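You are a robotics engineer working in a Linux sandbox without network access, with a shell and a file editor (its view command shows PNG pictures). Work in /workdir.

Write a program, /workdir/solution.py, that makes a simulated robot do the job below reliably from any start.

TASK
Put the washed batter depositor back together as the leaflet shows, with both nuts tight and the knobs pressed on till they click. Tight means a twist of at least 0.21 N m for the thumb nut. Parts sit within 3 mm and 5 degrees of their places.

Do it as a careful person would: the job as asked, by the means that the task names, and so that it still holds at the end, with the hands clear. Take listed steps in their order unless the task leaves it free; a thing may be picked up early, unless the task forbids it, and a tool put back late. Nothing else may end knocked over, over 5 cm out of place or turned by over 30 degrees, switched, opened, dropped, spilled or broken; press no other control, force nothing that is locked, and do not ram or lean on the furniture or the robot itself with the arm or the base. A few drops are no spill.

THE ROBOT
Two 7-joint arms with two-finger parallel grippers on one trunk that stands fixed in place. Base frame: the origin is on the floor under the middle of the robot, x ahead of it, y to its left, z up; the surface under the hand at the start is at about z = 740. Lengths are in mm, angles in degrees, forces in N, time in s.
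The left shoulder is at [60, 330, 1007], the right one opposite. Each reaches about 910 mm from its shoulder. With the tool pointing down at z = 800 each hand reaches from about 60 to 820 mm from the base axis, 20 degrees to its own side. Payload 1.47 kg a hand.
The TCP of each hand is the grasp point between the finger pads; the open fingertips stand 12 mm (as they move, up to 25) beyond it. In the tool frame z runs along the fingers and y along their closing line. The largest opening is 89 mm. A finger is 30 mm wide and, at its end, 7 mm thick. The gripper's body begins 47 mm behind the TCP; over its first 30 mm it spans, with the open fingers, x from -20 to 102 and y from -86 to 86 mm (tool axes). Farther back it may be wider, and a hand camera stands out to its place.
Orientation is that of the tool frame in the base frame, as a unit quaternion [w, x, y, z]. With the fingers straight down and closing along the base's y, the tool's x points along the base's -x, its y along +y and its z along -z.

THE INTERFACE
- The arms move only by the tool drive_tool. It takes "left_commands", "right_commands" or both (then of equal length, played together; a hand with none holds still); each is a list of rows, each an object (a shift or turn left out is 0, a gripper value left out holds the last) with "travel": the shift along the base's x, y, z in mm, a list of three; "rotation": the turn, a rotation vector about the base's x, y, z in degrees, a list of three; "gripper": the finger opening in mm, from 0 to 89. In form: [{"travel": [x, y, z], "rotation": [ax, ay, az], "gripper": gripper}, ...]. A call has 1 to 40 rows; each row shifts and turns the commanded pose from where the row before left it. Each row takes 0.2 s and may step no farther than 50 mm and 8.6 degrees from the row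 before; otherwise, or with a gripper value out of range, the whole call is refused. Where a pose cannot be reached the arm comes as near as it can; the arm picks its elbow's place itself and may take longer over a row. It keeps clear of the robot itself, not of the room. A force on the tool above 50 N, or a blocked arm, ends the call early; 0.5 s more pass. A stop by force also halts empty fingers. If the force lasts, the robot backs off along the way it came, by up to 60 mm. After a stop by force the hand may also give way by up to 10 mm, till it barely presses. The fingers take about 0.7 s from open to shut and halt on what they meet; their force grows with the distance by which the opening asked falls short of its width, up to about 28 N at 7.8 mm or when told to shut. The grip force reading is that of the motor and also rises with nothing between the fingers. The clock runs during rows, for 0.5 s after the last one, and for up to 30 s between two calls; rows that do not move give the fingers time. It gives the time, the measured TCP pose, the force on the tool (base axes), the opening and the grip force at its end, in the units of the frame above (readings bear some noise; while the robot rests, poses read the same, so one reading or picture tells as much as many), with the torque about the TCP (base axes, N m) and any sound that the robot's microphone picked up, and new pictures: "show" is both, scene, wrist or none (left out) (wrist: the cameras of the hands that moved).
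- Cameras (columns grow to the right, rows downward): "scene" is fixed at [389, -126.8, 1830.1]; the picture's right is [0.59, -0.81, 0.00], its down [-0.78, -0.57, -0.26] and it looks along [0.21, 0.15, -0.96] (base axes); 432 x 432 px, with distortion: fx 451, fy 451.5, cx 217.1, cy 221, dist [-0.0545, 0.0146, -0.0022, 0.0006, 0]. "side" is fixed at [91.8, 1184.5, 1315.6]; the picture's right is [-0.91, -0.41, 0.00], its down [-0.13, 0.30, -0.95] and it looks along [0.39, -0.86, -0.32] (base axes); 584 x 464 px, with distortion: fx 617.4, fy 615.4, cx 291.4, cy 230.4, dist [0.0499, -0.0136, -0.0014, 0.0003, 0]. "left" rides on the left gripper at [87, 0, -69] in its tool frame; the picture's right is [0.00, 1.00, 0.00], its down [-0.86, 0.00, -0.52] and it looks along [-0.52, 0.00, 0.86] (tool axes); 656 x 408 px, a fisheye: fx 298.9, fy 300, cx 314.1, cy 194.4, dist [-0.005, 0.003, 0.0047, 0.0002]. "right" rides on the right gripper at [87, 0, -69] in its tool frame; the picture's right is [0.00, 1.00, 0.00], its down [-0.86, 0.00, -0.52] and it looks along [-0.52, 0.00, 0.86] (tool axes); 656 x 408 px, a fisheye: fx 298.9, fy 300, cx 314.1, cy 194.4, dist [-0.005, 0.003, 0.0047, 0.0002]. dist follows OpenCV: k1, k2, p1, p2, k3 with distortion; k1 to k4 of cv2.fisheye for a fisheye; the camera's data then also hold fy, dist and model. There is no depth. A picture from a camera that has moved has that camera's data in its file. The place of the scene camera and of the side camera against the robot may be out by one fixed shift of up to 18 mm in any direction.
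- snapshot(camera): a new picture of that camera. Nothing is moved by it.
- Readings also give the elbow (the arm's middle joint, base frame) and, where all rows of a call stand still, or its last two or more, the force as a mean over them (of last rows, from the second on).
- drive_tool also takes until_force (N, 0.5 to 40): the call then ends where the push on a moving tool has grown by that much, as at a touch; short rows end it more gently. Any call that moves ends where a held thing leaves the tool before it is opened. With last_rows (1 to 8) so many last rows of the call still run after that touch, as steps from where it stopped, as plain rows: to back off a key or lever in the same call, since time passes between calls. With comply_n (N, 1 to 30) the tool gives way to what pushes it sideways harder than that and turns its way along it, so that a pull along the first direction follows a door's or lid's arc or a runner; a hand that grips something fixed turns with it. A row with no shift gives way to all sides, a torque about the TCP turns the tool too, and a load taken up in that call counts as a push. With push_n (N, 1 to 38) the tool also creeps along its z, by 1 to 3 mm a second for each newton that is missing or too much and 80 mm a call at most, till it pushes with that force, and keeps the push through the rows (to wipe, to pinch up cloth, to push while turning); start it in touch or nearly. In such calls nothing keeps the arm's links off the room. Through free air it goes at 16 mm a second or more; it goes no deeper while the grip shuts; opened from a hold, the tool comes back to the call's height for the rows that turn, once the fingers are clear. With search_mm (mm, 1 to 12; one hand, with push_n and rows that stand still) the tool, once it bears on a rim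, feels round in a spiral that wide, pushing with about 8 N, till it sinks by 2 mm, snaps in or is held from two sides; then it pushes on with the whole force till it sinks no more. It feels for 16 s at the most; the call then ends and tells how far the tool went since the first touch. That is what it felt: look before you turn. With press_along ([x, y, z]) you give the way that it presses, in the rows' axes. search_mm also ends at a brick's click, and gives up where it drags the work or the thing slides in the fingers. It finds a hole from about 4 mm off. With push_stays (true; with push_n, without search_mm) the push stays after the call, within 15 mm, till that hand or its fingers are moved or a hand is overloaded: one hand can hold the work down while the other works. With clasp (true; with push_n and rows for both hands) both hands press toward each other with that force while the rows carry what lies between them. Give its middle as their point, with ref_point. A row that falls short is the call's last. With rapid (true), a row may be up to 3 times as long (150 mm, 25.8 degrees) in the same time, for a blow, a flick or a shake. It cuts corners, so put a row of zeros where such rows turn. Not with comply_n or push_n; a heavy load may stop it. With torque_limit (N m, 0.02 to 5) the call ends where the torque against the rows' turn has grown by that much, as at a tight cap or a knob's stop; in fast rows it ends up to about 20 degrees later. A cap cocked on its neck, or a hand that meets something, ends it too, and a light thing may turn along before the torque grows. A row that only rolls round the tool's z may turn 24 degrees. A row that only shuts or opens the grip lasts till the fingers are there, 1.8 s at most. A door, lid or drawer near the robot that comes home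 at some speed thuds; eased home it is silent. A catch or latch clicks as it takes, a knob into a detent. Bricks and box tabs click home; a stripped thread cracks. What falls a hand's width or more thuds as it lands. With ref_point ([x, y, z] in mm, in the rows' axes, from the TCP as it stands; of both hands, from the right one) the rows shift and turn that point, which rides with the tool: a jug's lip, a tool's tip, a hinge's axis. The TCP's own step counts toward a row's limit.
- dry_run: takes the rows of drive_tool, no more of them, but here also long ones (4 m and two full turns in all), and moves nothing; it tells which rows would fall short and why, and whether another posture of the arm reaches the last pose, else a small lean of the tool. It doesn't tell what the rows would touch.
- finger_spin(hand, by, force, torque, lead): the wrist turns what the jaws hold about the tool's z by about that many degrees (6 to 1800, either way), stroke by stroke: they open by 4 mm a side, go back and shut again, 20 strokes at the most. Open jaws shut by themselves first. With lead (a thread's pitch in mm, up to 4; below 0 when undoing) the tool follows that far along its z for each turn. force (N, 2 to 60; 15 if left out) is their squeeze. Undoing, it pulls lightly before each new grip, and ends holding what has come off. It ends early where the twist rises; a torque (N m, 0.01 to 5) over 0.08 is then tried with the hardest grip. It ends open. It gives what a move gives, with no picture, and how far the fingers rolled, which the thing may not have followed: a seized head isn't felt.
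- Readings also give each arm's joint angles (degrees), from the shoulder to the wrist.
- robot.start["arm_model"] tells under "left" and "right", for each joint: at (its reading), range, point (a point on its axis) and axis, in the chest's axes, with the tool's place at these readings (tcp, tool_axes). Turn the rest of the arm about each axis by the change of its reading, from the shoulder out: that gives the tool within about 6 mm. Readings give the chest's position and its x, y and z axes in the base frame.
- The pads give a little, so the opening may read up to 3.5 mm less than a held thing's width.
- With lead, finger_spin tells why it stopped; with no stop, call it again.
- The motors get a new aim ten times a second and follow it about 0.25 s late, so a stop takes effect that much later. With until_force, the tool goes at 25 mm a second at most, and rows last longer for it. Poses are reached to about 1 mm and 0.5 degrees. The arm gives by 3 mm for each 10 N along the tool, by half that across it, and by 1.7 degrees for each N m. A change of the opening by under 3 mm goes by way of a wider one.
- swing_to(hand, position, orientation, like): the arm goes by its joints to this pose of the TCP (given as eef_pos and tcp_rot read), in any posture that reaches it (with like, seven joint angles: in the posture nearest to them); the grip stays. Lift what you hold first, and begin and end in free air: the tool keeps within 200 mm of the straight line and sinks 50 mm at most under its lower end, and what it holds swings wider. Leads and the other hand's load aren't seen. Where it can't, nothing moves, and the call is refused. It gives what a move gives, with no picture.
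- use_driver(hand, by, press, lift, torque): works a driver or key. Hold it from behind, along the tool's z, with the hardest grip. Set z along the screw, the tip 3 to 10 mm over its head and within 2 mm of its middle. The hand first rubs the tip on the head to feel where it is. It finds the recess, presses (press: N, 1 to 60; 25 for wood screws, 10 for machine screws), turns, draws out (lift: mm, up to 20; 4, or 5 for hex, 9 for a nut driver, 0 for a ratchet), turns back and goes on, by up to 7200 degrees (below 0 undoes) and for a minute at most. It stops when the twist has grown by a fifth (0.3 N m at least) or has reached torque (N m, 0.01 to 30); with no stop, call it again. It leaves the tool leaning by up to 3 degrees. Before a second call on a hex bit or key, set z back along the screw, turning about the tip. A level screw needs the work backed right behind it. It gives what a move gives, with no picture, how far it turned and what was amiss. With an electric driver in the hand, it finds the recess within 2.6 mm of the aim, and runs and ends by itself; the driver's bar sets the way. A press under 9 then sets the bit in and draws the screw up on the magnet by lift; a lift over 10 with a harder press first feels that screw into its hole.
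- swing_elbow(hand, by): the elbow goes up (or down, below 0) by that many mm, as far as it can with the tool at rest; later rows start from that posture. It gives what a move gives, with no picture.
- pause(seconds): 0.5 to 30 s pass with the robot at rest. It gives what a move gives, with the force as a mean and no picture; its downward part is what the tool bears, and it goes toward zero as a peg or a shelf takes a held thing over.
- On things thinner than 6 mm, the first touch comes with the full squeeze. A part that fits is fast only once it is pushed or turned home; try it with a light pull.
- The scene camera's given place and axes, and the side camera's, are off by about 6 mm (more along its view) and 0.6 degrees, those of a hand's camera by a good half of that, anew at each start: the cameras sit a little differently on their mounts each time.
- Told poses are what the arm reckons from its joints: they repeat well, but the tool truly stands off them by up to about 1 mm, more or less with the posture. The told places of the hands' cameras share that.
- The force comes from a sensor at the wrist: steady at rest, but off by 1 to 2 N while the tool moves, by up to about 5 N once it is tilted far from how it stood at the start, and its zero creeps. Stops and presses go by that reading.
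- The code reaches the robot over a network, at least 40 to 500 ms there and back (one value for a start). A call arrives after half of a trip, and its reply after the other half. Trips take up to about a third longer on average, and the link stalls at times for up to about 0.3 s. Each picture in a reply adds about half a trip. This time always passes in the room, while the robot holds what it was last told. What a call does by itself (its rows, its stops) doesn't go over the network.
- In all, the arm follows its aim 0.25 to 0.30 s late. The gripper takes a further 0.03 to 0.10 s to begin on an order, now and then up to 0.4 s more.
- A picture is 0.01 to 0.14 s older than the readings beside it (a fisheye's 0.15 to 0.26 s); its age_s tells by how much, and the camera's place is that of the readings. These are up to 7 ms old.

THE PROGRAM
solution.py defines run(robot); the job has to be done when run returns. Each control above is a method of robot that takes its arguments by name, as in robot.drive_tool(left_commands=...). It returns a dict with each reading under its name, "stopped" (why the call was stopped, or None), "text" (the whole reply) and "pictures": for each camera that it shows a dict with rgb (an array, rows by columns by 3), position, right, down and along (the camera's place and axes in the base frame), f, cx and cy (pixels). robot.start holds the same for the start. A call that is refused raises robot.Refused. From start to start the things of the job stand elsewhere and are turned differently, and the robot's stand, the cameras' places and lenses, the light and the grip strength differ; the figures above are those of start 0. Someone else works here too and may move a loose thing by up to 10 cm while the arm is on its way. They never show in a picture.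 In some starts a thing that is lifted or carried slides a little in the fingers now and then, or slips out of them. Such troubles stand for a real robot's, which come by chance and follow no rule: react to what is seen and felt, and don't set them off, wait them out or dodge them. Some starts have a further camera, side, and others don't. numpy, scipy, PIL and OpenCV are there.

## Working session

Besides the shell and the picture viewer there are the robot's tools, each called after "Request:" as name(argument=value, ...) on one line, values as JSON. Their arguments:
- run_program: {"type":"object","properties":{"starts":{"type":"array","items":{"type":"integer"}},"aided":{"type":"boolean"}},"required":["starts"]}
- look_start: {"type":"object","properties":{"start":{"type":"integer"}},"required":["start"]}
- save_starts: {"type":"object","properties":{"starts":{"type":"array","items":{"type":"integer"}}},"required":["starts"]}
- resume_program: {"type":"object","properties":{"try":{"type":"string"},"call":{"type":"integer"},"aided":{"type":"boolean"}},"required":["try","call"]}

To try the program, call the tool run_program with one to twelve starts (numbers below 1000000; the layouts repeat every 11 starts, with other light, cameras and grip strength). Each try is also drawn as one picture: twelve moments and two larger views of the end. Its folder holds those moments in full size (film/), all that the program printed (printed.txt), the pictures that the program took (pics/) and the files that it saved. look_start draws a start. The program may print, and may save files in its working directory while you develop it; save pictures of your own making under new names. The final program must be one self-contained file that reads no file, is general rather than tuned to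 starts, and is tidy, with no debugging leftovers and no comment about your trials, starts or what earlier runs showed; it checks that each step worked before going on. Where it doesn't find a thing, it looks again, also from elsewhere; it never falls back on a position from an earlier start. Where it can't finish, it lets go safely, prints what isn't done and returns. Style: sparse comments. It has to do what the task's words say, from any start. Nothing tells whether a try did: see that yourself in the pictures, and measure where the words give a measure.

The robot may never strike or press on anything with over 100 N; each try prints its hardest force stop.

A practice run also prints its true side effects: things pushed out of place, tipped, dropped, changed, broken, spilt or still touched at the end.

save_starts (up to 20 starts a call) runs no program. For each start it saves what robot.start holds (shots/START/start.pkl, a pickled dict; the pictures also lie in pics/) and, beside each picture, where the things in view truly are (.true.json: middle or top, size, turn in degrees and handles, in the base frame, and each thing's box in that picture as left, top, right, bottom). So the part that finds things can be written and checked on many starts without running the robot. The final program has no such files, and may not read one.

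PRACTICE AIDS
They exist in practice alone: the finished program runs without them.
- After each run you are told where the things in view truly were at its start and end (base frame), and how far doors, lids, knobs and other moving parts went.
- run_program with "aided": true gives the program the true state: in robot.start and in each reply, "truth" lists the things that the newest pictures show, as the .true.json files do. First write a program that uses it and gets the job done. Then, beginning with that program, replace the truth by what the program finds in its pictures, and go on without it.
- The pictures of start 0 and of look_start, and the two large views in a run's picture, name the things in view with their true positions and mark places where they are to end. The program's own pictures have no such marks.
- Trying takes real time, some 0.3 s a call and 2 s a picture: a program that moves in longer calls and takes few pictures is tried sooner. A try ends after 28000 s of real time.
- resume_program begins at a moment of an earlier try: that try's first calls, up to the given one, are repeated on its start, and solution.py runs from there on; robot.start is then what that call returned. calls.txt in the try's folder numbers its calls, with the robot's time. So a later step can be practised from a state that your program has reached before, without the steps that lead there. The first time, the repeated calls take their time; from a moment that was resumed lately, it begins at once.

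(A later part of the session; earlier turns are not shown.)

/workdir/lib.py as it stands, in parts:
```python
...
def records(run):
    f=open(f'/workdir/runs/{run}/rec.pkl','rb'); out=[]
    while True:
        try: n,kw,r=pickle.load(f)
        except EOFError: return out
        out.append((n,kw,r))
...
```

```bash
cd /workdir && cat src/c_arm.py
```

```text
# ---------------------------------------------------------------- moving

REACH = 645.5  # of the wrist from the shoulder
LEAN_GAIN = 4.0  # the reach gained by leaning the tool by a degree
STRAIGHT = 24.0  # the elbow's reading with the arm stretched out
REST_JOINTS = (0, -10, 0, 110, 0, 85, 0)


class Arm:
    """One arm: its kinematics, its moves and its camera."""

    def __init__(self, job, side):
        self.job, self.robot, self.side = job, job.robot, side
        self.sign = 1 if side == 'left' else -1
        model, chest = job.robot.start['arm_model'][side], np.array(job.robot.start['chest position'])
        self.zero, self.limits = np.array(model['at']), np.array(model['range'])
        self.pivots, self.axes = np.array(model['point']) + chest, unit(np.array(model['axis']))
        self.home = pose(np.array(model['tcp']) + chest, np.array(model['tool_axes']).T)
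        self.shoulder = self.pivots[0]
        self.rest = pose((480, self.sign * 330, 1060), tool_axes(0, 0))
        self.fix, self.frame, self.opening, self.parked, self.clicked = np.eye(4), None, 89.0, False, False
        self.elbow_limit = self.sign * self.reading('elbow')[1]

    def reading(self, name):
        return np.array(self.job.last[f'{self.side}_{name}'], float)

    @property
    def other(self):
        return self.job.arms[self.sign < 0]

    @property
    def tool(self):
        return pose(self.reading('eef_pos'), Rotation.from_quat(np.roll(self.reading('tcp_rot'), -1)).as_matrix())

    @property
    def width(self):
        return float(self.reading('width'))

    def forward(self, joints):
        T, pivots, axes = np.eye(4), [], []
        for pivot, axis, R in zip(self.pivots, self.axes, spin(self.axes * (joints - self.zero)[:, None])):
            pivots.append(apply(T, pivot))
            axes.append(T[:3, :3] @ axis)
            T = T @ pose(pivot - R @ pivot, R)
        return T @ self.home, np.array(pivots), np.array(axes)

    def solve(self, joints, goal, swivel=0.0):
        """The joints nearest to these for a pose, the elbow swung by swivel, and the joints' places."""
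        for i in range(5):
            T, pivots, axes = self.forward(joints)
            miss = np.r_[(goal - T)[:3, 3] / 1000, np.radians(turn_of(goal[:3, :3] @ T[:3, :3].T))]
            if i and np.linalg.norm(miss) < 5e-4:
                return joints, pivots
            J = np.vstack([np.cross(axes, (T[:3, 3] - pivots) / 1000).T, axes.T])
            joints = joints + np.degrees(J.T @ np.linalg.solve(J @ J.T + 1e-5 * np.eye(6), miss))
            if swivel and not i:
                null = np.linalg.svd(J)[2][-1]
                moved = self.swivel(self.forward(joints + null)[1]) - self.swivel(self.forward(joints)[1])
                joints = joints + null * np.clip(swivel / moved, -12, 12)
        return None, None

    def swivel(self, pivots):
        """How far the elbow is swung from its highest place toward the robot's middle."""
        line, elbow = unit(pivots[5] - pivots[0]), pivots[3] - pivots[0]
        up = unit(UP - line[2] * line)
        return -self.sign * np.degrees(np.arctan2(elbow @ np.cross(up, line), elbow @ up))

    def reaches(self, tools):
        """For an array of tool poses: the wrist's distance, its bearing and the places of wrist and elbow."""
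        z = tools[..., :3, 2]
        flange = tools[..., :3, 3] - 247 * z - self.shoulder
        wrist = flange - 76 * unit(flange - (flange * z).sum(-1, keepdims=True) * z)
        far, line = np.linalg.norm(wrist, axis=-1), unit(wrist)
        along = np.clip((far ** 2 + 298 ** 2 - 351 ** 2) / (2 * far), -298, 298)[..., None]
        elbow = line * along + unit(UP - line[..., 2:] * line) * np.sqrt(298 ** 2 - along ** 2)
        return far, np.degrees(np.arctan2(flange[..., 1], flange[..., 0])), wrist + self.shoulder, elbow + self.shoulder

    def drawn_in(self, T):
        """The pose; if it is out of reach, leaned by up to a degree and then moved toward the shoulder."""
        beyond, inward = self.reaches(T)[0] - REACH, unit((self.shoulder - T[:3, 3]) * [1, 1, 0])
        if beyond <= 0:
            return T
        T = pose(T[:3, 3], spin(np.cross(UP, inward) * min(beyond / LEAN_GAIN, 1)) @ T[:3, :3])
        return pose(inward * 1.1 * max(self.reaches(T)[0] - REACH, 0)) @ T

    def sweep(self, keys, step=40.0):
        """Tool poses, one for each row, from the first key through the others."""
        poses, roll = [], self.sign * self.reading('joint angles')[6]
        for a, b in zip(keys, keys[1:]):
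            ends = []
            for T, guess in ((a, roll), (b, 0.0)):
                psi, tilt = tool_angles(T)
                near = self.reaches(T)[1] + guess
                ends.append(np.r_[T[:3, 3], near + wrap(psi - near), tilt, turn_of(tool_axes(psi, tilt).T @ T[:3, :3])])
            change, roll = ends[1] - ends[0], ends[1][3] - self.reaches(b)[1]
            size = max(np.linalg.norm(change[:3]) / step, (np.hypot(*change[3:5]) + np.linalg.norm(change[5:])) / 8)
            pace = np.minimum(1, np.minimum(np.arange(int(size) + 2), np.arange(int(size) + 2)[::-1]) + 0.5)
            for u in np.cumsum(pace) / pace.sum():
                x = ends[0] + change * u
                poses.append(self.drawn_in(pose(x[:3], tool_axes(x[3], x[4]) @ spin(x[5:]))))
            poses.append(poses[-1])
        return poses

    def can(self, poses):
        """Whether the joints allow these poses one after the other, with the elbow kept up."""
        joints = self.reading('joint angles')
        pivots = self.forward(joints)[1]
        for T in poses:
            joints, pivots = self.solve(joints, T, np.clip(10 - self.swivel(pivots), -8, 8) * (abs(joints[1]) > 22))
            if joints is None or self.strained(joints):
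                return False
        return True

    def drive(self, rows, **options):
        self.parked = False
        try:
            self.job.last = self.robot.drive_tool(**{self.side + '_commands': rows}, **options)
        except self.robot.Refused as refusal:
            raise Trouble(f'a move was refused: {refusal}')
        self.clicked |= any(word in self.job.last['text'] for word in ('snap', 'click'))
        if self.job.load and 'left the tool' in (self.job.last['stopped'] or ''):
            raise Trouble('it slipped from the fingers')
        return self.job.last['stopped']

    def run(self, poses, **options):
        """Plays poses as rows from where the tool stands. Tells why it stopped early, if it did."""
        chain = [self.tool] + list(poses)
        rows = [dict(travel=(b - a)[:3, 3].tolist(), rotation=turn_of(b[:3, :3] @ a[:3, :3].T).tolist())
                for a, b in zip(chain, chain[1:])]
        for i in range(0, len(rows), 40):
            if self.drive(rows[i:i + 40], **options):
                return self.job.last['stopped']

    def shift(self, by, step=25.0, **options):
        n = int(np.ceil(np.linalg.norm(by) / step + 1e-6))
        for i in range(0, n, 40):
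            if self.drive([dict(travel=(np.array(by) / n).tolist())] * min(40, n - i), **options):
                return self.job.last['stopped']

    def rise(self, by, step=15.0, **options):
        poses = [self.drawn_in(raised(self.tool, h)) for h in np.linspace(0, by, 2 + int(abs(by) / step))[1:]]
        return self.run(poses[:max(self.playable(self.reading('joint angles'), poses), 1)], **options)

    def settle(self, goal, within=0.3):
        """Nudges the tool till it reads as the goal."""
        force = self.reading('wrist_force')
        for i in range(9):
            T, slack = self.tool, within + 0.06 * i
            shift, turn = (goal - T)[:3, 3], turn_of(goal[:3, :3] @ T[:3, :3].T)
            if np.linalg.norm(shift * [1, 1, 0.4]) < slack and np.linalg.norm(turn) < 0.7 * slack:
                return
            if np.linalg.norm(shift) > 15 or np.linalg.norm(turn) > 5:
                raise Trouble('the arm fell short')
            stopped = self.drive([dict(travel=shift.tolist(), rotation=turn.tolist()), {}])
            if stopped or np.linalg.norm(self.reading('wrist_force') - force) > 8:
                raise Trouble('the hand met something')

    def grip(self, opening):
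        self.opening = float(np.clip(opening, 0, 89))
        self.drive([dict(gripper=self.opening)])

    def look(self):
        self.drive([{}, {}], show='wrist')
        return View(self.job.last['pictures'][self.side], self.width, self.fix)

    def swing_to(self, joints):
        """Takes the posture nearest to these joints, with the tool ending where it stands. Tells whether it could."""
        try:
            self.job.last = self.robot.swing_to(hand=self.side, position=self.reading('eef_pos').tolist(),
                                                orientation=self.reading('tcp_rot').tolist(), like=list(map(float, joints)))
        except self.robot.Refused:
            return False
        return True

    def strained(self, joints):
        return (abs(joints - self.limits.mean(1)) > np.ptp(self.limits, axis=1) / 2 - 3).any()

    def wound(self, joints, T):
        """How far the shoulder is turned from the wrist's bearing. Turned far, it throws the elbow sideways."""
        return joints[0] + self.sign * self.reaches(T)[1]

    def playable(self, joints, poses, grace=np.inf):
        """How many of the poses can be taken in turn before the elbow goes too far out or, after some grace, astray."""
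        limit = max(self.elbow_limit + 6, self.sign * self.forward(joints)[1][3, 1] + 1)
        for n, T in enumerate(poses):
            joints, pivots = self.solve(joints, T)
            if joints is None or self.strained(joints) or self.sign * pivots[3, 1] > limit:
                return n
            if n >= grace and (not -30 < self.swivel(pivots) < 50 or abs(self.wound(joints, T)) > 65):
                return n
        return len(poses)

    def discomfort(self, joints):
        T, pivots, _ = self.forward(joints)
        return (abs(self.swivel(pivots) - 10) / 20 + max(abs(self.wound(joints, T)) - 25, 0) / 20
                + max(self.sign * pivots[3, 1] - self.elbow_limit + 8, 0) / 10 + 3 * (joints[3] < STRAIGHT))

    def postures(self):
        """Joints that leave the tool where it is, with the elbow in various places."""
        now = self.reading('joint angles')
        goal = self.forward(now)[0]
        seeds, wound = [now], self.wound(now, goal)
        if abs(wound) > 60:
            seeds.append(np.r_[now[0] - wound, now[1] * np.cos(np.radians(wound)), wrap(now[2] + wound), now[3:]])
        if now[3] < STRAIGHT + 8:
            seeds.append(np.r_[now[:2], 0, STRAIGHT + 18, wrap(now[4] + now[2]), now[5:]])
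        for seed in seeds:
            for swivel in (-6, 6):
                joints = seed
                for _ in range(8):
                    joints = self.solve(joints, goal, swivel)[0]
                    if joints is None or self.strained(joints):
                        break
                    yield joints

    def repose(self, ahead):
        """Swings, clear of things, to the posture that best suits the poses ahead. Tells whether it did."""
        def cost(joints):
            n = self.playable(joints, ahead[:16], 2)
            return self.discomfort(joints) + 3 * (1 - n / len(ahead[:16])) + 3 * (n == 0)

        now, clear = self.reading('joint angles'), self.job.clearance(self)
        best, least = None, cost(now) - 0.15
        for joints in sorted(self.postures(), key=self.discomfort):
            tools, pivots, _ = map(np.array, zip(*map(self.forward, np.linspace(now, joints, 9))))
            stray, out = np.linalg.norm((tools - tools[0])[:, :3, 3], axis=1).max(), self.sign * pivots[:, 3, 1]
            if self.discomfort(joints) + stray / 40 < least and out.max() < max(self.elbow_limit + 12, out[0] + 1):
                price = cost(joints) + stray / 40
                if price < least and (stray < 1.5 or stray < (25 if self.job.load else 120) and clear(tools)):
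                    best, least = joints, price
        return best is not None and self.swing_to(best)

    def follow(self, poses, grace=2):
        """Plays poses as rows, and stops on the way to change the posture where the elbow would stray."""
        swings = 0
        while len(poses):
            n = self.playable(self.reading('joint angles'), poses, grace)
            if n and self.run(poses[:n]):
                raise Trouble(self.job.last['stopped'])
            poses, swings = poses[n:], 0 if n else swings + 1
            if len(poses) and (swings > 6 or not self.repose(poses) and swings):
                raise Trouble('the arm cannot go that way')

    def glide(self, goal, step=40.0):
        if np.abs(self.tool - goal).max() > 1.5 or np.abs(self.tool - goal)[:3, :3].max() > 0.03:
            self.follow(self.sweep([self.tool, goal], step), np.inf)
```

```bash
cd /workdir && cat src/f_job.py && cat dev.py build.sh src/z_run.py
```

```text
# ---------------------------------------------------------------- getting about and looking round

# held: the part's pose in the tool frame; seen: that pose as the camera made it out; width: that of the grip
Load = namedtuple('Load', 'part grip held seen width')


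class Robot:
    """The two arms and what they know of the room."""

    def __init__(self, robot):
        self.robot, self.last = robot, robot.start
        self.arms = (Arm(self, 'right'), Arm(self, 'left'))
        self.room, self.views, self.load, self.busy = None, [], None, None
        self.shaken, self.vain_searches = False, 0

    def outline(self, opening, part=None, held=None):
        points = hand_points(opening, 8)
        return np.vstack(points + (apply(held, part.shape.all_points),) if part else points)

    def surroundings(self, opening):
        """The heights of things, and the points of the hand and its load that have to stay above them."""
        part, held = (self.load.part, self.load.held) if self.load else (None, None)
        return self.room.heights(part), self.outline(opening, part, held)

    def clearance(self, arm):
        """A test of whether tool poses keep the hand and its load off things."""
        if self.room is None:
            return lambda tools: False
        heights, points = self.surroundings(arm.width)
        heights = grown(heights, 10)
        return lambda tools: sunk(heights, tools, points).max() < -8

    def travel(self, arm, goal, opening=None):
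        """Takes the tool to the goal over the top of things, with the other arm out of the way."""
        if self.busy not in (None, arm):
            self.park()
        self.busy, start, step = arm, arm.tool, 25 if self.load else 40
        if np.linalg.norm((goal - start)[:2, 3]) > 8 or np.linalg.norm((goal - start)[:3, :3]) > 0.1:
            heights, points = self.surroundings(max(arm.width, opening or 0))
            poses = route(arm, heights, start, goal, points, low=bool(self.load))
            if poses is None:
                raise Trouble('no clear way')
            arm.glide(poses[0], step)
            arm.follow(poses[1:])
            ahead = arm.sweep([arm.tool, goal, raised(goal, -60)])
            for _ in range(3):
                if arm.discomfort(arm.reading('joint angles')) < 1.1 or not arm.repose(ahead):
                    break
        if opening and opening != arm.opening:
            arm.grip(opening)
        arm.glide(goal, step)

    def park(self):
        arm = self.busy
        self.travel(arm, arm.rest)
        if np.abs(arm.reading('joint angles') - REST_JOINTS).max() > 45:
            arm.swing_to(REST_JOINTS)
        arm.parked, self.busy = True, None

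    def look(self, arm):
        view = arm.look()
        self.room.carve(view)
        return view

    def vantage(self, spot, arms=None):
        """An arm, and a pose of its tool, from which the camera looks down on a spot."""
        heights, points = grown(self.room.heights(), 26), self.outline(89)
        for back, tilt in [(back, 31) for back in range(40, 260, 20)] + [(0, 15), (-30, 0), (-70, 0)]:
            for arm in sorted(arms or self.arms, key=lambda arm: -arm.sign * spot[1]):
                way = unit((spot - arm.shoulder) * [1, 1, 0])
                for height in (235, 290):
                    T = pose((*(spot - back * way)[:2], TABLE + height), tool_axes(np.degrees(np.arctan2(way[1], way[0])), tilt))
                    if strain(arm, T[None], 0)[0] < 0.6 and sunk(heights, T[None], points)[0] < -20:
                        return arm, T
        return None, None

    def look_down(self, spot, arms=None):
        """A view of the spot from above, in a list that is empty if the hand can't get there."""
        arm, T = self.vantage(np.array([*spot[:2], TABLE]), arms)
        if arm is None:
            return []
        try:
            self.travel(arm, T, 89)
        except Trouble:
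            return []
        return [self.look(arm)]

    def seek(self, kind, near):
        """Looks over the mat, outward from a point, till enough parts of the kind are known."""
        spots = block((400, 590, 790), np.arange(self.room.sides[0] + 110, self.room.sides[1] - 50, 190), [TABLE])
        views = []
        for spot in [near] + sorted(spots, key=lambda spot: np.linalg.norm((spot - near)[:2])):
            if not self.room.missing(kind):
                return
            view = self.look_down(spot)
            views = views[-2:] + view
            self.room.notice(view)
            if view and self.room.missing(kind):
                self.room.notice_astray(kind, views)
            log('  seek', kind, spot[:2], [(p.at, round(lean_of(p.T)), round(p.score, 2)) for p in self.room.loose(kind)])
        self.vain_searches += 1
        for part in self.room.loose(kind):
            part.misses = 0

    def free_spots(self, near, heights):
        """Places on the mat with room round them, the roomiest and nearest to a point first."""
        room = cv2.distanceTransform(np.uint8(heights < TABLE + 1), cv2.DIST_L2, 5) * CELL
        spots = block(np.arange(380, 640, 10.0), np.arange(-420, 421, 10.0), [0.0])
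        worth = np.minimum(room[cell_of(spots)], 110) - 0.15 * np.linalg.norm(spots[:, :2] - near, axis=1)
        best = []
        for spot in spots[np.argsort(-worth)]:
            if room[cell_of(spot)] > 40 and len(best) < 30 and all(np.linalg.norm(spot - other) > 35 for other in best):
                best.append(spot)
        return best

    def find_frame(self):
        found = [fit(FRAME_EDGES, T, self.views, SLIDE_AND_TURN, (12, 8, 5, 4))
                 for view in self.views for yaw in (0, -6, 6, -12, 12, -18, 18)
                 for _, T in search(view, FRAME, FRAME.resting(TABLE + 6.9, 0, yaw), (440, 860, -400, 400), 0.45)[:3]]
        T, match = max(found, key=lambda f: f[1], default=(None, 0))
        log('frame', [(round(m, 2), T[:2, 3]) for T, m in sorted(found, key=lambda f: -f[1])[:3]])
        return T if match > 0.4 else None

    def rechart(self, frame):
        self.room = Room(frame)
        for view in self.views:
            self.room.carve(view)
        self.room.chart()
        for arm, edge in zip(self.arms, self.room.sides):
            arm.elbow_limit = max(arm.sign * edge - 146, 334)
            arm.rest[1, 3] = arm.sign * np.clip(arm.sign * edge - 200, 270, 330)

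    def notice_glass(self, views):
        """The mat shows through the barrels, so they have to be known before the hand goes down."""
        self.room.merge([part for view in views for part in self.room.spot(view, 'barrel', TABLE, ZONE)], views)

    def feel_table(self, arm):
        """Touches the mat at a free spot. Gives its height, and views of the fingers over it."""
        def over(spot, height):
            return pose(spot + UP * (TABLE + height), tool_axes(arm.reaches(pose(spot + UP * 800, tool_axes(0, 0)))[1], 0))

        tried = []
        for _ in range(6):
            space = Space(self.room.heights())
            spots = (spot for spot in self.free_spots((560, self.room.frame[1, 3] + arm.sign * 120), space.maps[0])
                     if space.rate(arm, over(spot, 27)[None], 30, 170)[0] < 0.5 and tuple(spot) not in tried)
            spot = next(spots, None)
            if spot is None:
                break
            tried.append(tuple(spot))
            self.travel(arm, over(spot, 190), 89)
            views = [self.look(arm)]
            self.notice_glass(views)
            if Space(self.room.heights()).rate(arm, over(spot, 27)[None], 30, 170)[0] > 0.5:
                continue
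            if views[0].has('mat', circle(32, TABLE, *spot[:2])).mean() < 0.7:
                continue
            for opening in (60, 30):
                arm.grip(opening)
                views.append(self.look(arm))
            touched = not arm.shift(-UP * 142, 5, until_force=4) and arm.shift(-UP * 36, 1.2, until_force=3)
            level = arm.tool[2, 3] - fingertip(arm.width)
            log('level', level)
            arm.rise(TABLE + 160 - arm.tool[2, 3], 25)
            if touched and abs(level - TABLE) < 8:
                return level, views
        raise Trouble('the table was not found')

    def set_up(self, arm):
        """Finds how the arm's camera sits, and where the frame and the table are for this arm."""
        s, (x, y) = arm.sign, self.room.frame[:2, 3]
        own = s * np.clip(s * y, -30, 400)
        for higher in (0, 25, -15):
            views = []
            for at, psi, tilt in (((x - 135, own + s * 50, 1000), -s * 150, 0), ((x - 110, own + s * 40, 985), -s * 100, 10),
                                  ((x - 45, own + s * 40, 980), -s * 45, 30), ((x - 25, own, 965), 0, 31),
                                  ((x - 60, own + s * 20, 950), s * 80, 0)):
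                self.travel(arm, pose(at + UP * higher, tool_axes(psi, tilt)), 89)
                views.append(self.look(arm))
            self.room.chart()
            others = [self.views[self.arms.index(arm)]]
            for spot in ((x + 130, y + s * 110), (x + 50, y + s * 340)):
                others += self.look_down(spot, [arm])
                self.room.chart()
            self.notice_glass(views)
            start = self.room.frame.copy()
            start[2, 3], fingers = self.feel_table(arm)
            arm.fix, arm.frame, agree = calibrate(start, views, fingers)
            log('cal', arm.fix[:3, 3], arm.frame[:3, 3], turn_of(arm.frame[:3, :3])[2], agree)
            if agree > 0.75:
                for view in others:
                    view.mount(arm.fix)
                    view.mask_hand()
                self.views += views + others[1:] + fingers[:1]
                return
        raise Trouble('the frame could not be measured')

    def survey(self):
        self.views = [View(self.last['pictures'][arm.side], arm.width) for arm in self.arms]
        frame = self.find_frame()
        for arm in self.arms:
            if frame is None:
                arm.glide(pose(arm.tool[:3, 3] + [110, 0, 0], tool_axes(180, -20)))
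                self.views.append(arm.look())
                frame = self.find_frame()
        if frame is None:
            raise Trouble('the frame was not found')
        self.rechart(frame)
        self.busy = self.arms[1]
        for arm in self.arms:
            self.set_up(arm)
        self.rechart(self.arms[0].frame)
        self.room.notice(self.views)
        for kind in FLAT:
            self.room.notice_flat(kind, self.views)
        self.room.pin_fixtures()


# ---- dev harness
import pickle as _pk, sys as _sys, traceback as _tb, time as _tm
class _Rec:
    def __init__(s, robot):
        s.r, s.start, s.Refused, s.n, s.f = robot, robot.start, robot.Refused, 0, open('rec.pkl', 'wb')
        s.keep('start', {}, robot.start)
    def keep(s, name, kw, r):
        if isinstance(r, dict):
            r = dict(r); r['pictures'] = {c: dict(p, rgb=cv2.imencode('.png', p['rgb'], [cv2.IMWRITE_PNG_COMPRESSION, 1])[1]) for c, p in (r.get('pictures') or {}).items()}
        _pk.dump((name, kw, r), s.f); s.f.flush()
    job, fate = None, (None, 0)
    def inject(s, kw):
        job = s.job
        if job and job.last['clock'] > CAP: raise SystemExit
        if not (DROPS and job and job.load and len(kw) == 1): return False
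        rows = list(kw.values())[0]
        if len(rows) < 8: return False
        key = (id(job.load.part), job.load.part.T.tobytes())
        if s.fate[0] != key:
            rng = np.random.default_rng(int(abs(job.load.part.T[:3, 3].sum()) * 1000))
            drops = job.load.part.__dict__.get('drops', 0)
            p = DROPS.get(job.load.part.kind, 0) * (s.count.get(job.load.part.kind, 0) < 1) * (not job.load.part.fallen)
            s.fate = (key, int(rng.uniform(0.1, 1) * len(rows)) if rng.random() < p else -1)
        k = s.fate[1]
        if k < 0: return False
        s.fate = (key, -1); s.count[job.load.part.kind] = s.count.get(job.load.part.kind, 0) + 1
        arm = job.busy; rows[:] = (rows + [{}] * 4)[:k + 3] + [{}, dict(gripper=arm.opening)]; rows[:] = rows[:40]; k = len(rows) - 5
        rows[k] = dict(rows[k], gripper=min(arm.width + 12, 89)); rows[-1] = dict(gripper=arm.opening)
        log('DROP', job.load.part.kind, k)
        return True
    count = {}
    def __getattr__(s, name):
        def call(**kw):
            s.n += 1
            fake = name == 'drive_tool' and s.inject(kw)
            try:
                r = getattr(s.r, name)(**kw)
                if fake: r = dict(r, stopped='INJECTED: the held thing left the tool')
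            except s.Refused as e:
                s.keep(name, kw, str(e)); log('REFUSED', name, e); raise
            s.keep(name, kw, r)
            h = kw.get('hand') or ('left' if 'left_commands' in kw else 'right')
            if h + '_eef_pos' in r:
                rows = kw.get(h + '_commands') or []
                extra = [l for l in r['text'].split('\n') if l and not l.startswith(('left', 'right', 'chest', 'clock'))]
                o = {k: v for k, v in kw.items() if not k.endswith('commands') and k not in ('hand', 'position', 'orientation', 'like')}
                log('   ', name[:5], h[0], len(rows), o or '', r[h + '_eef_pos'], 'F', r[h + '_wrist_force'], 'w', r[h + '_width'], r[h + '_grasp_force'], 'E', int(r[h + '_elbow'][1]), r['stopped'] or '', extra or '')
            return r
        return call
_LOG = [None, None]
def log(*a):
    if _LOG[0] is None: _LOG[0] = open('log.txt', 'w')
    with np.printoptions(precision=2, suppress=True, linewidth=200):
        print(_LOG[1].n if _LOG[1] else 0, *[round(float(x), 2) if isinstance(x, (float, np.floating)) else x for x in a], file=_LOG[0]); _LOG[0].flush()
def recorded(robot):
    _LOG[1] = _Rec(robot); return _LOG[1]

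_STOP = [None]
def _dump(o):
    d = dict(o.__dict__)
    for k in ('robot', 'last'): d.pop(k, None)
    return d
def checkpoint(job, kind):
    import types
    arms = [{k: v for k, v in a.__dict__.items() if k not in ('robot', 'job')} for a in job.arms]
    room = {k: v for k, v in job.room.__dict__.items() if k not in ('voxels', 'parts')}
    parts = [{k: v for k, v in p.__dict__.items() if k not in ('shape', 'spec')} for p in job.room.parts]
    rest = {k: v for k, v in job.__dict__.items() if k not in ('robot', 'last', 'arms', 'room', 'views', 'load', 'busy')}
    views = [dict(w.__dict__, plain=None, image=np.uint8(np.clip(w.image * 80, 0, 255))) for w in job.views]
    import gzip
    n = _LOG[1].n
    _pk.dump((arms, room, parts, rest, job.arms.index(job.busy) if job.busy else None, job.robot.start['arm_model']), gzip.open('state_%d.pkl' % n, 'wb', 1))
    if not _STOP[0] or _STOP[0] != [id(w) for w in job.views]:
        _STOP[0] = [id(w) for w in job.views]; _pk.dump(views, gzip.open('views_%d.pkl' % n, 'wb', 1))
    log('CHECKPOINT', kind, len(job.room.open_slots(kind)), job.last['clock'])
    if UNTIL == kind: raise SystemExit
def restore(robot, run, n):
    import gzip, glob
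    arms, room, parts, rest, busy, model = _pk.load(gzip.open('/workdir/runs/%s/state_%d.pkl' % (run, n)))
    job = Job.__new__(Job); job.__dict__.update(rest); job.robot = robot; job.last = robot.start; job.load = None; job.__dict__.setdefault('shaken', False); job.__dict__.setdefault('vain_searches', 0)
    robot.start.setdefault('arm_model', model)
    job.arms = tuple(Arm.__new__(Arm) for a in arms)
    for a, d in zip(job.arms, arms): a.__dict__.update(d); a.robot = robot; a.job = job
    job.room = Room(room['frame']); job.room.__dict__.update(room)
    for d in parts:
        p = Part(d['kind'], d['T']); p.__dict__.update(d); job.room.parts.append(p)
    job.busy = None if busy is None else job.arms[busy]
    k = max(m for m in (int(f.split('_')[-1][:-4]) for f in glob.glob('/workdir/runs/%s/views_*.pkl' % run)) if m <= n)
    job.views = []
    for d in _pk.load(gzip.open('/workdir/runs/%s/views_%d.pkl' % (run, k))):
        w = View.__new__(View); w.__dict__.update(d); w.image = np.float32(w.image) / 80; w.plain = None; job.views.append(w)
    return job
def run(robot):
    robot = recorded(robot); t0 = _tm.process_time()
    try:
        if RESUME:
            robot.n = RESUME[1]; job = restore(robot, *RESUME)
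        else:
            job = Job(robot); job.survey()
        robot.job = job
        try: job.assemble()
        except Trouble as trouble: log('GAVE UP', trouble, job.left_undone()); print('GAVE UP', trouble)
        job.persist(job.withdraw)
    except SystemExit: log('exit')
    except Exception: log(_tb.format_exc()); print(_tb.format_exc()[-100:])
    log('cpu', _tm.process_time() - t0)
#!/bin/bash
# build.sh [UNTIL] [run call]
cd /workdir; cat src/[a-y]_*.py dev.py > solution.py
echo "UNTIL = '$1'" >> solution.py
if [ -n "$2" ]; then echo "RESUME = ('$2', $3)" >> solution.py; else echo "RESUME = None" >> solution.py; fi
echo "CAP, DROPS = ${CAP:-2600}, ${DROPS:-None}" >> solution.py
python3 -m pyflakes solution.py 2>/dev/null; python3 -c "import ast;ast.parse(open('solution.py').read())"


def run(robot):
    job = Job(robot)
    try:
        job.survey()
        job.assemble()
        print('The depositor is put together.')
    except Trouble as trouble:
        print(f'Not finished, as {trouble}. Not fitted: {job.left_undone()}.')
    job.persist(job.withdraw)
```

```bash
cd /workdir && cat S B C; ls runs | tail -30; ./B 026_start94 365 430 220
```

```text
#!/bin/bash
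# S runprefix: one line per run with its troubles
for r in runs/$1*; do echo "== $r $(tail -1 $r/log.txt)"; awk '/CHECKPOINT/{k=$3} /DROP/{printf "%s:DROP-%s ",$1,$3} /TROUBLE/{$2="";s=$0; sub(/^[0-9]+ +/,"",s); if (s!=last || NR-ln>200) printf "%s:%s[%s] ",$1,k,substr(s,1,22); else printf "+"; last=s; ln=NR} /leant/{printf "%s:LEANT ",$1} /REFUSED|Error|GAVE/{printf "%s ",substr($0,1,50)} END{print ""}' $r/log.txt | cut -c1-${2:-700}; done
#!/bin/bash
# B run from to: brief lines
./C $1 $2 $3 | grep -v "^[0-9]*     " | sed -e 's/np.float64//g; s/array//g' | tr -s ' ' | cut -c1-${4:-150}
#!/bin/bash
# C run from to: all lines for calls from..to
r=$(ls -d runs/$1* | tail -1)
awk -v a=$2 -v b=${3:-99999} '$1+0>=a && $1+0<=b' $r/log.txt | sed -e 's/the force on the tool changed by as much as was asked; the commanded pose now lies on the row.s line, as far along as the tool got/TOUCH/g' -e 's/\["stopped in row[^"]*TOUCH"\]//' | cut -c1-330
024_start66
024_start67
024_start68
024_start69
024_start70
024_start71
024_start72
024_start73
024_start74
024_start78
025_start79
025_start80
025_start81
025_start82
025_start83
025_start84
025_start85
025_start86
025_start87
025_start89
026_start90
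026_start91
026_start92
026_start93
026_start94
026_start95
026_start96
026_start97
026_start98
026_start99
366 in hand [-0.01 -0.09 0.04] -0.22 0.85
371 lowered [ 0.18 -0.3 -0.73] [ 0.5 -0.2 1.3]
372 turned [ 0.18 -0.3 6.67] [-0.03 0.07 0.02]
373 pulled [ 0.28 -0.3 6.67] [-0.2 0.2 -0.9]
375 spun [ 0.88 -0.3 3.57] None
376 spun [ 0.58 -0.4 0.87] None
377 spun [-0.42 -1.1 0.87] None
378 spun [-2.22 0.2 2.37] None
379 spun [-2.22 0.1 2.57] the arm has no room for the strokes
379 TROUBLE the nut did not tighten
382 TROUBLE again it slipped from the fingers
394 in slot nut [ 0.62 -0.02 2.79] 0.91 1.0
394 in slot nut [0.23 0.02 4.14] 0.39 0.0
394 seek nut [ 675.6 -150.1] [(([430.65, -8.92, 749.28]), 0, 1.3), (([ 678.36, -152.16, 885.07]), 0, 2.0)]
394 CHECKPOINT nut 2 1042.2
394 plan nut [ 678.36 -152.16 885.07] 0 right 1.01 [60. 0.] 39 -122.0 [112.42 0. ] 0 
398 sight 1 [ 678.75 -151.45 876.07] 0.75 free [ 678.46 -151.03 874.84] 2.8 0.86
398 plan nut [ 678.75 -151.45 885.07] 0 right 4.85 [60. 0.] 39 -122.0 [112.42 0. ] 0 
400 sight 2 [ 678.88 -150.86 876.07] 0.57 free [ 677.98 -151.92 873.83] 1.03 0.84
405 grip nut 28.1 19.3 [0.24 0.08 0.6 ]
406 in hand [ 0.17 0.02 -0.15] -0.21 0.84
407 lowered [ 0.02 -0.64 -8.03] [0.3 0.2 1.4]
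408 turned [-0.08 -0.64 -4.93] [0.03 0.06 0.18]
409 pulled [ 0.02 -0.74 -4.83] [ 3.4 0. -4.3]
411 spun [ 0.02 -0.94 -3.83] the twist at the wrist rose to the torque asked for
414 in slot nut [ 0.33 -0.46 0.15] 0.84 1.0
414 CHECKPOINT nut 1 1126.0
414 plan nut [430.65 -8.92 749.28] 0 left 1.06 [0. 0.] 39 122.0 [82.44 0. ] 0 
421 sight 1 [431.73 -10.27 740.26] 1.0 free [430.99 -10.27 738.81] 0.13 1.0
421 plan nut [431.73 -10.27 749.26] 0 left 4.56 [0. 0.] 39 122.0 [82.44 0. ] 0 
423 sight 2 [431.73 -10.27 740.26] 0.5 free [430.98 -10.27 738.81] 0.13 0.5
423 TROUBLE it has moved
```

```bash
cd /workdir && ./C 026_start94 367 414 | cut -c1-420
```

```text
367     drive r 3  [678.0, -152.3, 923.5] F [0.3, -0.2, 0.3] w 28.1 18.7 E -280  
368     drive r 2  [677.9, -152.2, 923.2] F [0.3, 0.2, 0.1] w 28.1 19.0 E -280  
369     drive r 2  [677.3, -151.6, 924.0] F [0.2, 0.2, 0.2] w 28.1 19.1 E -281  
370     drive r 2  [677.9, -152.2, 923.7] F [0.4, 0.4, 0.0] w 28.1 19.3 E -280  
371     drive r 13 {'until_force': 4} [677.9, -152.4, 910.9] F [0.5, -0.2, 1.3] w 28.1 19.1 E -281 stopped in row 12 (right hand): TOUCH 
371   lowered [ 0.18 -0.3  -0.73] [ 0.5 -0.2  1.3]
372     drive r 12 {'push_n': 4, 'press_along': [0, 0, -1], 'torque_limit': 0.3} [677.9, -152.4, 910.3] F [0.2, -0.1, 3.6] w 28.1 19.2 E -233  
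372   turned [ 0.18 -0.3   6.67] [-0.03  0.07  0.02]
373     drive r 11 {'until_force': 7} [678.0, -152.4, 910.3] F [-0.2, 0.2, -0.9] w 28.1 18.5 E -234 stopped in row 10 (right hand): TOUCH 
373   pulled [ 0.28 -0.3   6.67] [-0.2  0.2 -0.9]
374     drive r 1 {'push_n': 1, 'press_along': [0, 0, -1]} [678.0, -152.4, 910.3] F [0.1, 0.1, 0.0] w 28.1 18.8 E -234  
375     finge r 0 {'by': 1800, 'lead': 1.25, 'torque': 0.3} [678.6, -152.4, 907.2] F [-0.2, -0.2, 0.9] w 42.2 0.1 E -225  ['fingers rolled: 990.0', 'strokes: 7']
375   spun [ 0.88 -0.3   3.57] None
376     finge r 0 {'by': 1800, 'lead': 1.25, 'torque': 0.3} [678.3, -152.5, 904.5] F [-0.2, 0.2, 1.3] w 42.2 0.1 E -231  ['fingers rolled: 890.0', 'strokes: 6']
376   spun [ 0.58 -0.4   0.87] None
377     finge r 0 {'by': 1800, 'lead': 1.25, 'torque': 0.3} [677.3, -153.2, 904.5] F [0.1, -0.2, 1.0] w 42.6 0.1 E -235  ['fingers rolled: 281.0', 'strokes: 8']
377   spun [-0.42 -1.1   0.87] None
378     finge r 0 {'by': 1800, 'lead': 1.25, 'torque': 0.3} [675.5, -151.9, 906.0] F [0.0, 0.2, 0.7] w 42.2 0.1 E -124  ['fingers rolled: 250.0', 'strokes: 8']
378   spun [-2.22  0.2   2.37] None
379     finge r 0 {'by': 1800, 'lead': 1.25, 'torque': 0.3} [675.5, -152.0, 906.2] F [-0.5, -0.3, 0.9] w 27.7 22.3 E -122 the arm has no room for the strokes ['fingers rolled: 2.0', 'strokes: 5', 'stopped: the arm has no room for the strokes']
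379   spun [-2.22  0.1   2.57] the arm has no room for the strokes
379 TROUBLE the nut did not tighten
380     pause r 0 {'seconds': 2} [675.5, -152.0, 906.2] F [-0.1, 0.0, 0.8] w 27.7 22.3 E -122  
381     drive r 1 {'until_force': 20} [675.0, -151.8, 907.0] F [1.0, 0.4, -7.3] w 27.7 22.5 E -121  
382     drive r 40  [675.6, -150.1, 918.4] F [0.0, -0.2, 0.8] w 0.0 18.4 E -123 stopped in row 9 (right hand): the held thing left the tool; the commanded pose is now the measured one ['stopped in row 9 (right hand): the held thing left the tool; the commanded pose is now the measured one']
382 TROUBLE again it slipped from the fingers
383     pause r 0 {'seconds': 2} [675.5, -150.4, 918.2] F [-0.3, -0.3, 1.0] w 0.0 18.6 E -123  
384     drive r 1  [675.5, -150.4, 918.2] F [-0.2, -0.3, 0.8] w 8.0 0.0 E -123  
385     drive r 1 {'until_force': 15} [675.6, -150.4, 927.6] F [-0.2, 0.0, 0.7] w 8.0 0.1 E -124  
386     drive r 2 {'show': 'wrist'} [675.5, -150.3, 927.5] F [0.0, 0.0, 0.8] w 8.0 0.1 E -124  
387     drive r 2  [673.3, -151.9, 928.1] F [-0.2, 0.3, 1.5] w 8.0 0.0 E -129  
388     swing r 0  [673.2, -151.6, 928.1] F [-0.2, 0.6, 1.0] w 8.0 0.1 E -157  
389     drive r 2  [668.8, -151.9, 927.4] F [-0.2, 0.2, 1.0] w 8.0 0.0 E -154  
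390     swing r 0  [668.6, -152.4, 927.7] F [0.2, 0.1, 0.7] w 8.0 0.1 E -183  
391     drive r 18  [637.2, -161.2, 927.4] F [-0.2, -0.9, -0.4] w 8.0 0.0 E -275  
392     drive r 1  [637.8, -161.7, 926.9] F [0.1, -1.0, -0.2] w 88.5 0.1 E -274  
393     drive r 4  [637.2, -161.3, 975.4] F [0.4, -0.8, -0.1] w 88.5 0.0 E -288  
394     drive r 2 {'show': 'wrist'} [637.1, -161.5, 975.0] F [0.2, -0.9, -0.2] w 88.5 0.0 E -288  
394   in slot nut [ 0.62 -0.02  2.79] 0.91 1.0
394   in slot nut [0.23 0.02 4.14] 0.39 0.0
394   seek nut [ 675.6 -150.1] [(array([430.65,  -8.92, 749.28]), 0, 1.3), (array([ 678.36, -152.16,  885.07]), 0, 2.0)]
394 CHECKPOINT nut 2 1042.2
394 plan nut [ 678.36 -152.16  885.07] 0 right 1.01 [60.  0.] 39 -122.0 [112.42   0.  ] 0 
395     drive r 9  [678.2, -151.8, 975.3] F [-0.2, -0.4, 0.7] w 88.5 0.1 E -243  
396     drive r 1  [678.0, -151.9, 975.4] F [-0.3, -0.2, 0.7] w 39.5 0.0 E -242  
397     drive r 3  [679.0, -152.6, 1000.8] F [0.6, -0.1, 0.9] w 39.5 0.0 E -245  
398     drive r 2 {'show': 'wrist'} [679.0, -152.5, 1000.7] F [0.5, -0.4, 0.9] w 39.5 0.1 E -245  
398   sight 1 [ 678.75 -151.45  876.07] 0.75 free [ 678.46 -151.03  874.84] 2.8 0.86
398 plan nut [ 678.75 -151.45  885.07] 0 right 4.85 [60.  0.] 39 -122.0 [112.42   0.  ] 0 
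399     drive r 4  [678.1, -151.3, 929.5] F [0.4, -0.2, 0.7] w 39.5 0.0 E -241  
400     drive r 2 {'show': 'wrist'} [678.2, -151.4, 929.8] F [0.1, -0.2, 0.7] w 39.5 0.0 E -241  
400   sight 2 [ 678.88 -150.86  876.07] 0.57 free [ 677.98 -151.92  873.83] 1.03 0.84
401     drive r 2  [678.6, -151.4, 927.8] F [0.0, 0.3, 1.1] w 39.5 0.1 E -240  
402     drive r 2  [677.6, -152.0, 927.8] F [0.1, -0.4, 1.0] w 39.5 0.0 E -241  
403     drive r 5 {'until_force': 5} [677.5, -152.6, 907.3] F [0.0, 0.0, 0.4] w 39.5 0.0 E -238  
404     drive r 2  [678.2, -152.2, 903.9] F [0.3, -0.4, 0.8] w 39.5 0.1 E -239  
405     drive r 1  [678.2, -152.0, 904.2] F [1.8, 0.2, 0.9] w 28.1 19.3 E -238  
405   grip nut 28.1 19.3 [0.24 0.08 0.6 ]
406     drive r 2 {'show': 'wrist'} [678.1, -152.0, 904.1] F [2.5, 0.5, 1.0] w 28.1 19.7 E -239  
406   in hand [ 0.17  0.02 -0.15] -0.21 0.84
407     drive r 2 {'until_force': 4} [678.2, -152.0, 904.1] F [0.3, 0.2, 1.4] w 28.1 19.5 E -239 stopped in row 2 (right hand): TOUCH 
407   lowered [ 0.02 -0.64 -8.03] [0.3 0.2 1.4]
408     drive r 12 {'push_n': 4, 'press_along': [0, 0, -1], 'torque_limit': 0.3} [678.1, -152.0, 899.2] F [-1.1, -0.5, 3.3] w 27.7 18.8 E -190  
408   turned [-0.08 -0.64 -4.93] [0.03 0.06 0.18]
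409     drive r 11 {'until_force': 7} [678.2, -152.1, 899.3] F [3.4, 0.0, -4.3] w 27.7 19.2 E -192  
409   pulled [ 0.02 -0.74 -4.83] [ 3.4  0.  -4.3]
410     drive r 1 {'push_n': 1, 'press_along': [0, 0, -1]} [678.2, -152.1, 899.3] F [1.2, -0.2, -2.2] w 27.7 18.8 E -192  
411     finge r 0 {'by': 1800, 'lead': 1.25, 'torque': 0.3} [678.2, -152.3, 900.3] F [0.0, 0.0, 1.2] w 42.6 0.1 E -281 the twist at the wrist rose to the torque asked for ['fingers rolled: 314.0', 'strokes: 6', 'stopped: the twist at the wrist rose to the torque asked for']
411   spun [ 0.02 -0.94 -3.83] the twist at the wrist rose to the torque asked for
412     drive r 1  [678.2, -152.3, 900.3] F [-0.1, 0.1, 1.3] w 49.0 0.1 E -281  
413     drive r 4  [677.6, -152.2, 944.9] F [-0.1, -0.3, 1.2] w 49.0 0.1 E -282  
414     drive r 2 {'show': 'wrist'} [678.3, -152.0, 945.6] F [0.4, 0.1, 1.3] w 49.0 0.0 E -282  
414   in slot nut [ 0.33 -0.46  0.15] 0.84 1.0
414 CHECKPOINT nut 1 1126.0
414 plan nut [430.65  -8.92 749.28] 0 left 1.06 [0. 0.] 39 122.0 [82.44  0.  ] 0 
```

```bash
cd /workdir && cat > w31.py <<'E'
import sys,glob,pickle
from off import records
import numpy as np
for run in sys.argv[1:]:
    prev=None
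    for n,(name,kw,r) in enumerate(records(run)):
        if name=='finger_spin' and isinstance(r,dict):
            h=kw['hand']
            print(run,n,h[0],np.round(prev[h+'_eef_pos'],1),np.round(np.array(r[h+'_eef_pos'])-prev[h+'_eef_pos'],1),np.round(prev[h+'_joint angles']),np.round(r[h+'_joint angles']),round(r['clock']-prev['clock']),[l for l in r['text'].split('\n') if not l.startswith(('left','right','chest','clock'))])
        if isinstance(r,dict): prev=r
E
grep -n "def records" -A12 off.py; python3 w31.py 026_start94 026_start90 026_start99 026_start91 | cut -c1-420
```

```text
026_start94 375 r [ 678.  -152.4  910.3] [ 0.6  0.  -3.1] [ 30.  39. -22.  74.  14.  70.  76.] [ 34.  41. -27.  73.  18.  71. 165.] 62 ['fingers rolled: 990.0', 'strokes: 7']
026_start94 376 r [ 678.6 -152.4  907.2] [-0.3 -0.1 -2.7] [ 34.  41. -27.  73.  18.  71. 165.] [ 31.  40. -23.  73.  16.  70. 156.] 60 ['fingers rolled: 890.0', 'strokes: 6']
026_start94 377 r [ 678.3 -152.5  904.5] [-1.  -0.7  0. ] [ 31.  40. -23.  73.  16.  70. 156.] [ 30.  39. -21.  74.  14.  69. 147.] 65 ['fingers rolled: 281.0', 'strokes: 8']
026_start94 378 r [ 677.3 -153.2  904.5] [-1.8  1.3  1.5] [ 30.  39. -21.  74.  14.  69. 147.] [ 57.  73. -91.  70.  74.  97. 176.] 60 ['fingers rolled: 250.0', 'strokes: 8']
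026_start94 379 r [ 675.5 -151.9  906. ] [ 0.  -0.1  0.2] [ 57.  73. -91.  70.  74.  97. 176.] [ 57.  73. -91.  70.  75.  97. 176.] 25 ['fingers rolled: 2.0', 'strokes: 5', 'stopped: the arm has no room for the strokes']
026_start94 411 r [ 678.2 -152.1  899.3] [ 0.  -0.2  1. ] [ 44.  46. -44.  73.  32.  73. 119.] [ 11.  38.   8.  75.  -6.  68. -78.] 49 ['fingers rolled: 314.0', 'strokes: 6', 'stopped: the twist at the wrist rose to the torque asked for']
026_start94 456 l [679.1  91.7 911.1] [-1.3 -1.2 -4.3] [ 29.  43. -13.  65.  10.  72.  54.] [   2.   46.   32.   65.  -23.   74. -161.] 63 ['fingers rolled: 1130.0', 'strokes: 7']
026_start94 457 l [677.8  90.5 906.8] [ 0.  -0.4 -3.2] [   2.   46.   32.   65.  -23.   74. -161.] [   2.   47.   32.   64.  -24.   75. -161.] 60 ['fingers rolled: 900.0', 'strokes: 6']
026_start94 458 l [677.8  90.1 903.6] [ 0.4 -0.3 -0.5] [   2.   47.   32.   64.  -24.   75. -161.] [27. 44. -9. 65.  5. 72. 72.] 61 ['fingers rolled: 348.0', 'strokes: 7']
026_start94 459 l [678.2  89.8 903.1] [1.  1.8 0.6] [27. 44. -9. 65.  5. 72. 72.] [   3.   47.   32.   64.  -24.   75. -154.] 60 ['fingers rolled: 780.0', 'strokes: 7']
026_start94 460 l [679.2  91.6 903.7] [-0.4 -1.2  0. ] [   3.   47.   32.   64.  -24.   75. -154.] [20. 43.  2. 65. -2. 72. 12.] 20 ['fingers rolled: 1.0', 'strokes: 2', 'stopped: the twist at the wrist rose to the torque asked for']
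026_start90 375 l [678.3 192.8 910.5] [-0.6 -0.6 -2.4] [12. 35.  0. 78. -0. 67. 58.] [ -10.   40.   34.   77.  -23.   70. -160.] 63 ['fingers rolled: 1130.0', 'strokes: 7']
026_start90 376 l [677.7 192.2 908.1] [ 0.3 -0.2 -2.8] [ -10.   40.   34.   77.  -23.   70. -160.] [ -10.   39.   33.   78.  -22.   69. -161.] 60 ['fingers rolled: 900.0', 'strokes: 6']
026_start90 377 l [678.  192.  905.3] [ 0.5 -0.2 -0.7] [ -10.   39.   33.   78.  -22.   69. -161.] [ -10.   39.   33.   78.  -22.   68. -161.] 61 ['fingers rolled: 421.0', 'strokes: 8']
026_start90 378 l [678.5 191.8 904.6] [-0.6  0.3  1.1] [ -10.   39.   33.   78.  -22.   68. -161.] [  4.  35.  13.  79. -10.  66. -56.] 61 ['fingers rolled: 609.0', 'strokes: 6']
026_start90 379 l [677.9 192.1 905.7] [ 0.2 -0.4  0.8] [  4.  35.  13.  79. -10.  66. -56.] [ -10.   39.   32.   78.  -22.   69. -158.] 61 ['fingers rolled: 651.0', 'strokes: 8']
026_start90 380 l [678.1 191.7 906.5] [-0.1  0.1 -0.6] [ -10.   39.   32.   78.  -22.   69. -158.] [  0.  36.  18.  78. -12.  67. -79.] 72 ['fingers rolled: 603.0', 'strokes: 8', 'stopped: the twist at the wrist rose to the torque asked for']
026_start90 413 r [678.1 -51.4 911. ] [-0.1 -0.1 -3. ] [ 40.  51. -31.  56.  24.  79.  67.] [ 37.  50. -24.  57.  19.  77. 158.] 62 ['fingers rolled: 990.0', 'strokes: 7']
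026_start90 414 r [678.  -51.5 908. ] [ 0.6  0.4 -3.1] [ 37.  50. -24.  57.  19.  77. 158.] [ 36.  48. -21.  58.  16.  75. 160.] 60 ['fingers rolled: 900.0', 'strokes: 6']
026_start90 415 r [678.6 -51.1 904.9] [-0.5 -0.7 -0.5] [ 36.  48. -21.  58.  16.  75. 160.] [22. 47.  3. 58. -2. 75. 27.] 62 ['fingers rolled: 639.0', 'strokes: 6']
026_start90 416 r [678.1 -51.8 904.4] [-0.4 -0.2 -0.5] [22. 47.  3. 58. -2. 75. 27.] [19. 47.  9. 59. -6. 74. -8.] 26 ['fingers rolled: 198.0', 'strokes: 4', 'stopped: the twist at the wrist rose to the torque asked for']
026_start99 469 r [ 678.4 -102.8  910.7] [-0.8  0.  -2.8] [ 32.  43. -19.  66.  13.  73.  74.] [ 35.  43. -25.  68.  17.  72. 162.] 61 ['fingers rolled: 990.0', 'strokes: 7']
026_start99 470 r [ 677.6 -102.8  907.9] [ 0.1 -0.5 -3.1] [ 35.  43. -25.  68.  17.  72. 162.] [ 34.  44. -23.  66.  17.  73. 162.] 59 ['fingers rolled: 900.0', 'strokes: 6']
026_start99 471 r [ 677.7 -103.3  904.8] [ 0.   1.2 -0.1] [ 34.  44. -23.  66.  17.  73. 162.] [24. 42. -5. 67.  3. 71. 67.] 32 ['fingers rolled: 114.0', 'strokes: 4', 'stopped: the twist at the wrist rose to the torque asked for']
026_start99 503 l [677.7 141.7 910.9] [ 0.3  0.2 -3.7] [20. 38. -5. 73.  3. 69. 38.] [  -5.   42.   33.   73.  -22.   71. -160.] 62 ['fingers rolled: 1110.0', 'strokes: 7']
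026_start99 504 l [678.  141.9 907.2] [ 0.4  1.1 -3.8] [  -5.   42.   33.   73.  -22.   71. -160.] [  3.  40.  20.  73. -13.  70. -87.] 80 ['fingers rolled: 1060.0', 'strokes: 8']
026_start99 505 l [678.4 143.  903.4] [0.2 0.1 0.1] [  3.  40.  20.  73. -13.  70. -87.] [  2.  40.  21.  72. -13.  70. -93.] 12 ['fingers rolled: 2.0', 'strokes: 2', 'stopped: the twist at the wrist rose to the torque asked for']
026_start91 413 r [ 678.1 -252.2  910.2] [-0.2  0.  -4. ] [ 26.  35. -26.  81.  16.  68.  73.] [ 29.  36. -30.  82.  18.  66. 162.] 61 ['fingers rolled: 990.0', 'strokes: 7']
026_start91 414 r [ 677.9 -252.2  906.2] [ 0.2 -0.2 -2.6] [ 29.  36. -30.  82.  18.  66. 162.] [ 28.  35. -27.  83.  16.  65. 164.] 60 ['fingers rolled: 900.0', 'strokes: 6']
026_start91 415 r [ 678.1 -252.4  903.6] [-0.7  0.6 -0.8] [ 28.  35. -27.  83.  16.  65. 164.] [11. 32. -5. 84.  2. 63. 41.] 23 ['fingers rolled: 109.0', 'strokes: 3', 'stopped: the twist at the wrist rose to the torque asked for']
026_start91 450 r [678.   -7.8 910.9] [ 0.2 -0.5 -2.7] [ 38.  58. -28.  42.  24.  84.  72.] [ 36.  57. -21.  43.  18.  83. 164.] 61 ['fingers rolled: 990.0', 'strokes: 7']
026_start91 451 r [678.2  -8.3 908.2] [-0.7 -0.6 -2.4] [ 36.  57. -21.  43.  18.  83. 164.] [ 35.  55. -18.  46.  15.  80. 155.] 60 ['fingers rolled: 890.0', 'strokes: 6']
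026_start91 452 r [677.5  -8.9 905.8] [-0.5  1.2 -0.4] [ 35.  55. -18.  46.  15.  80. 155.] [28. 54. -2. 46.  1. 79. 53.] 23 ['fingers rolled: 109.0', 'strokes: 3', 'stopped: the twist at the wrist rose to the torque asked for']
```

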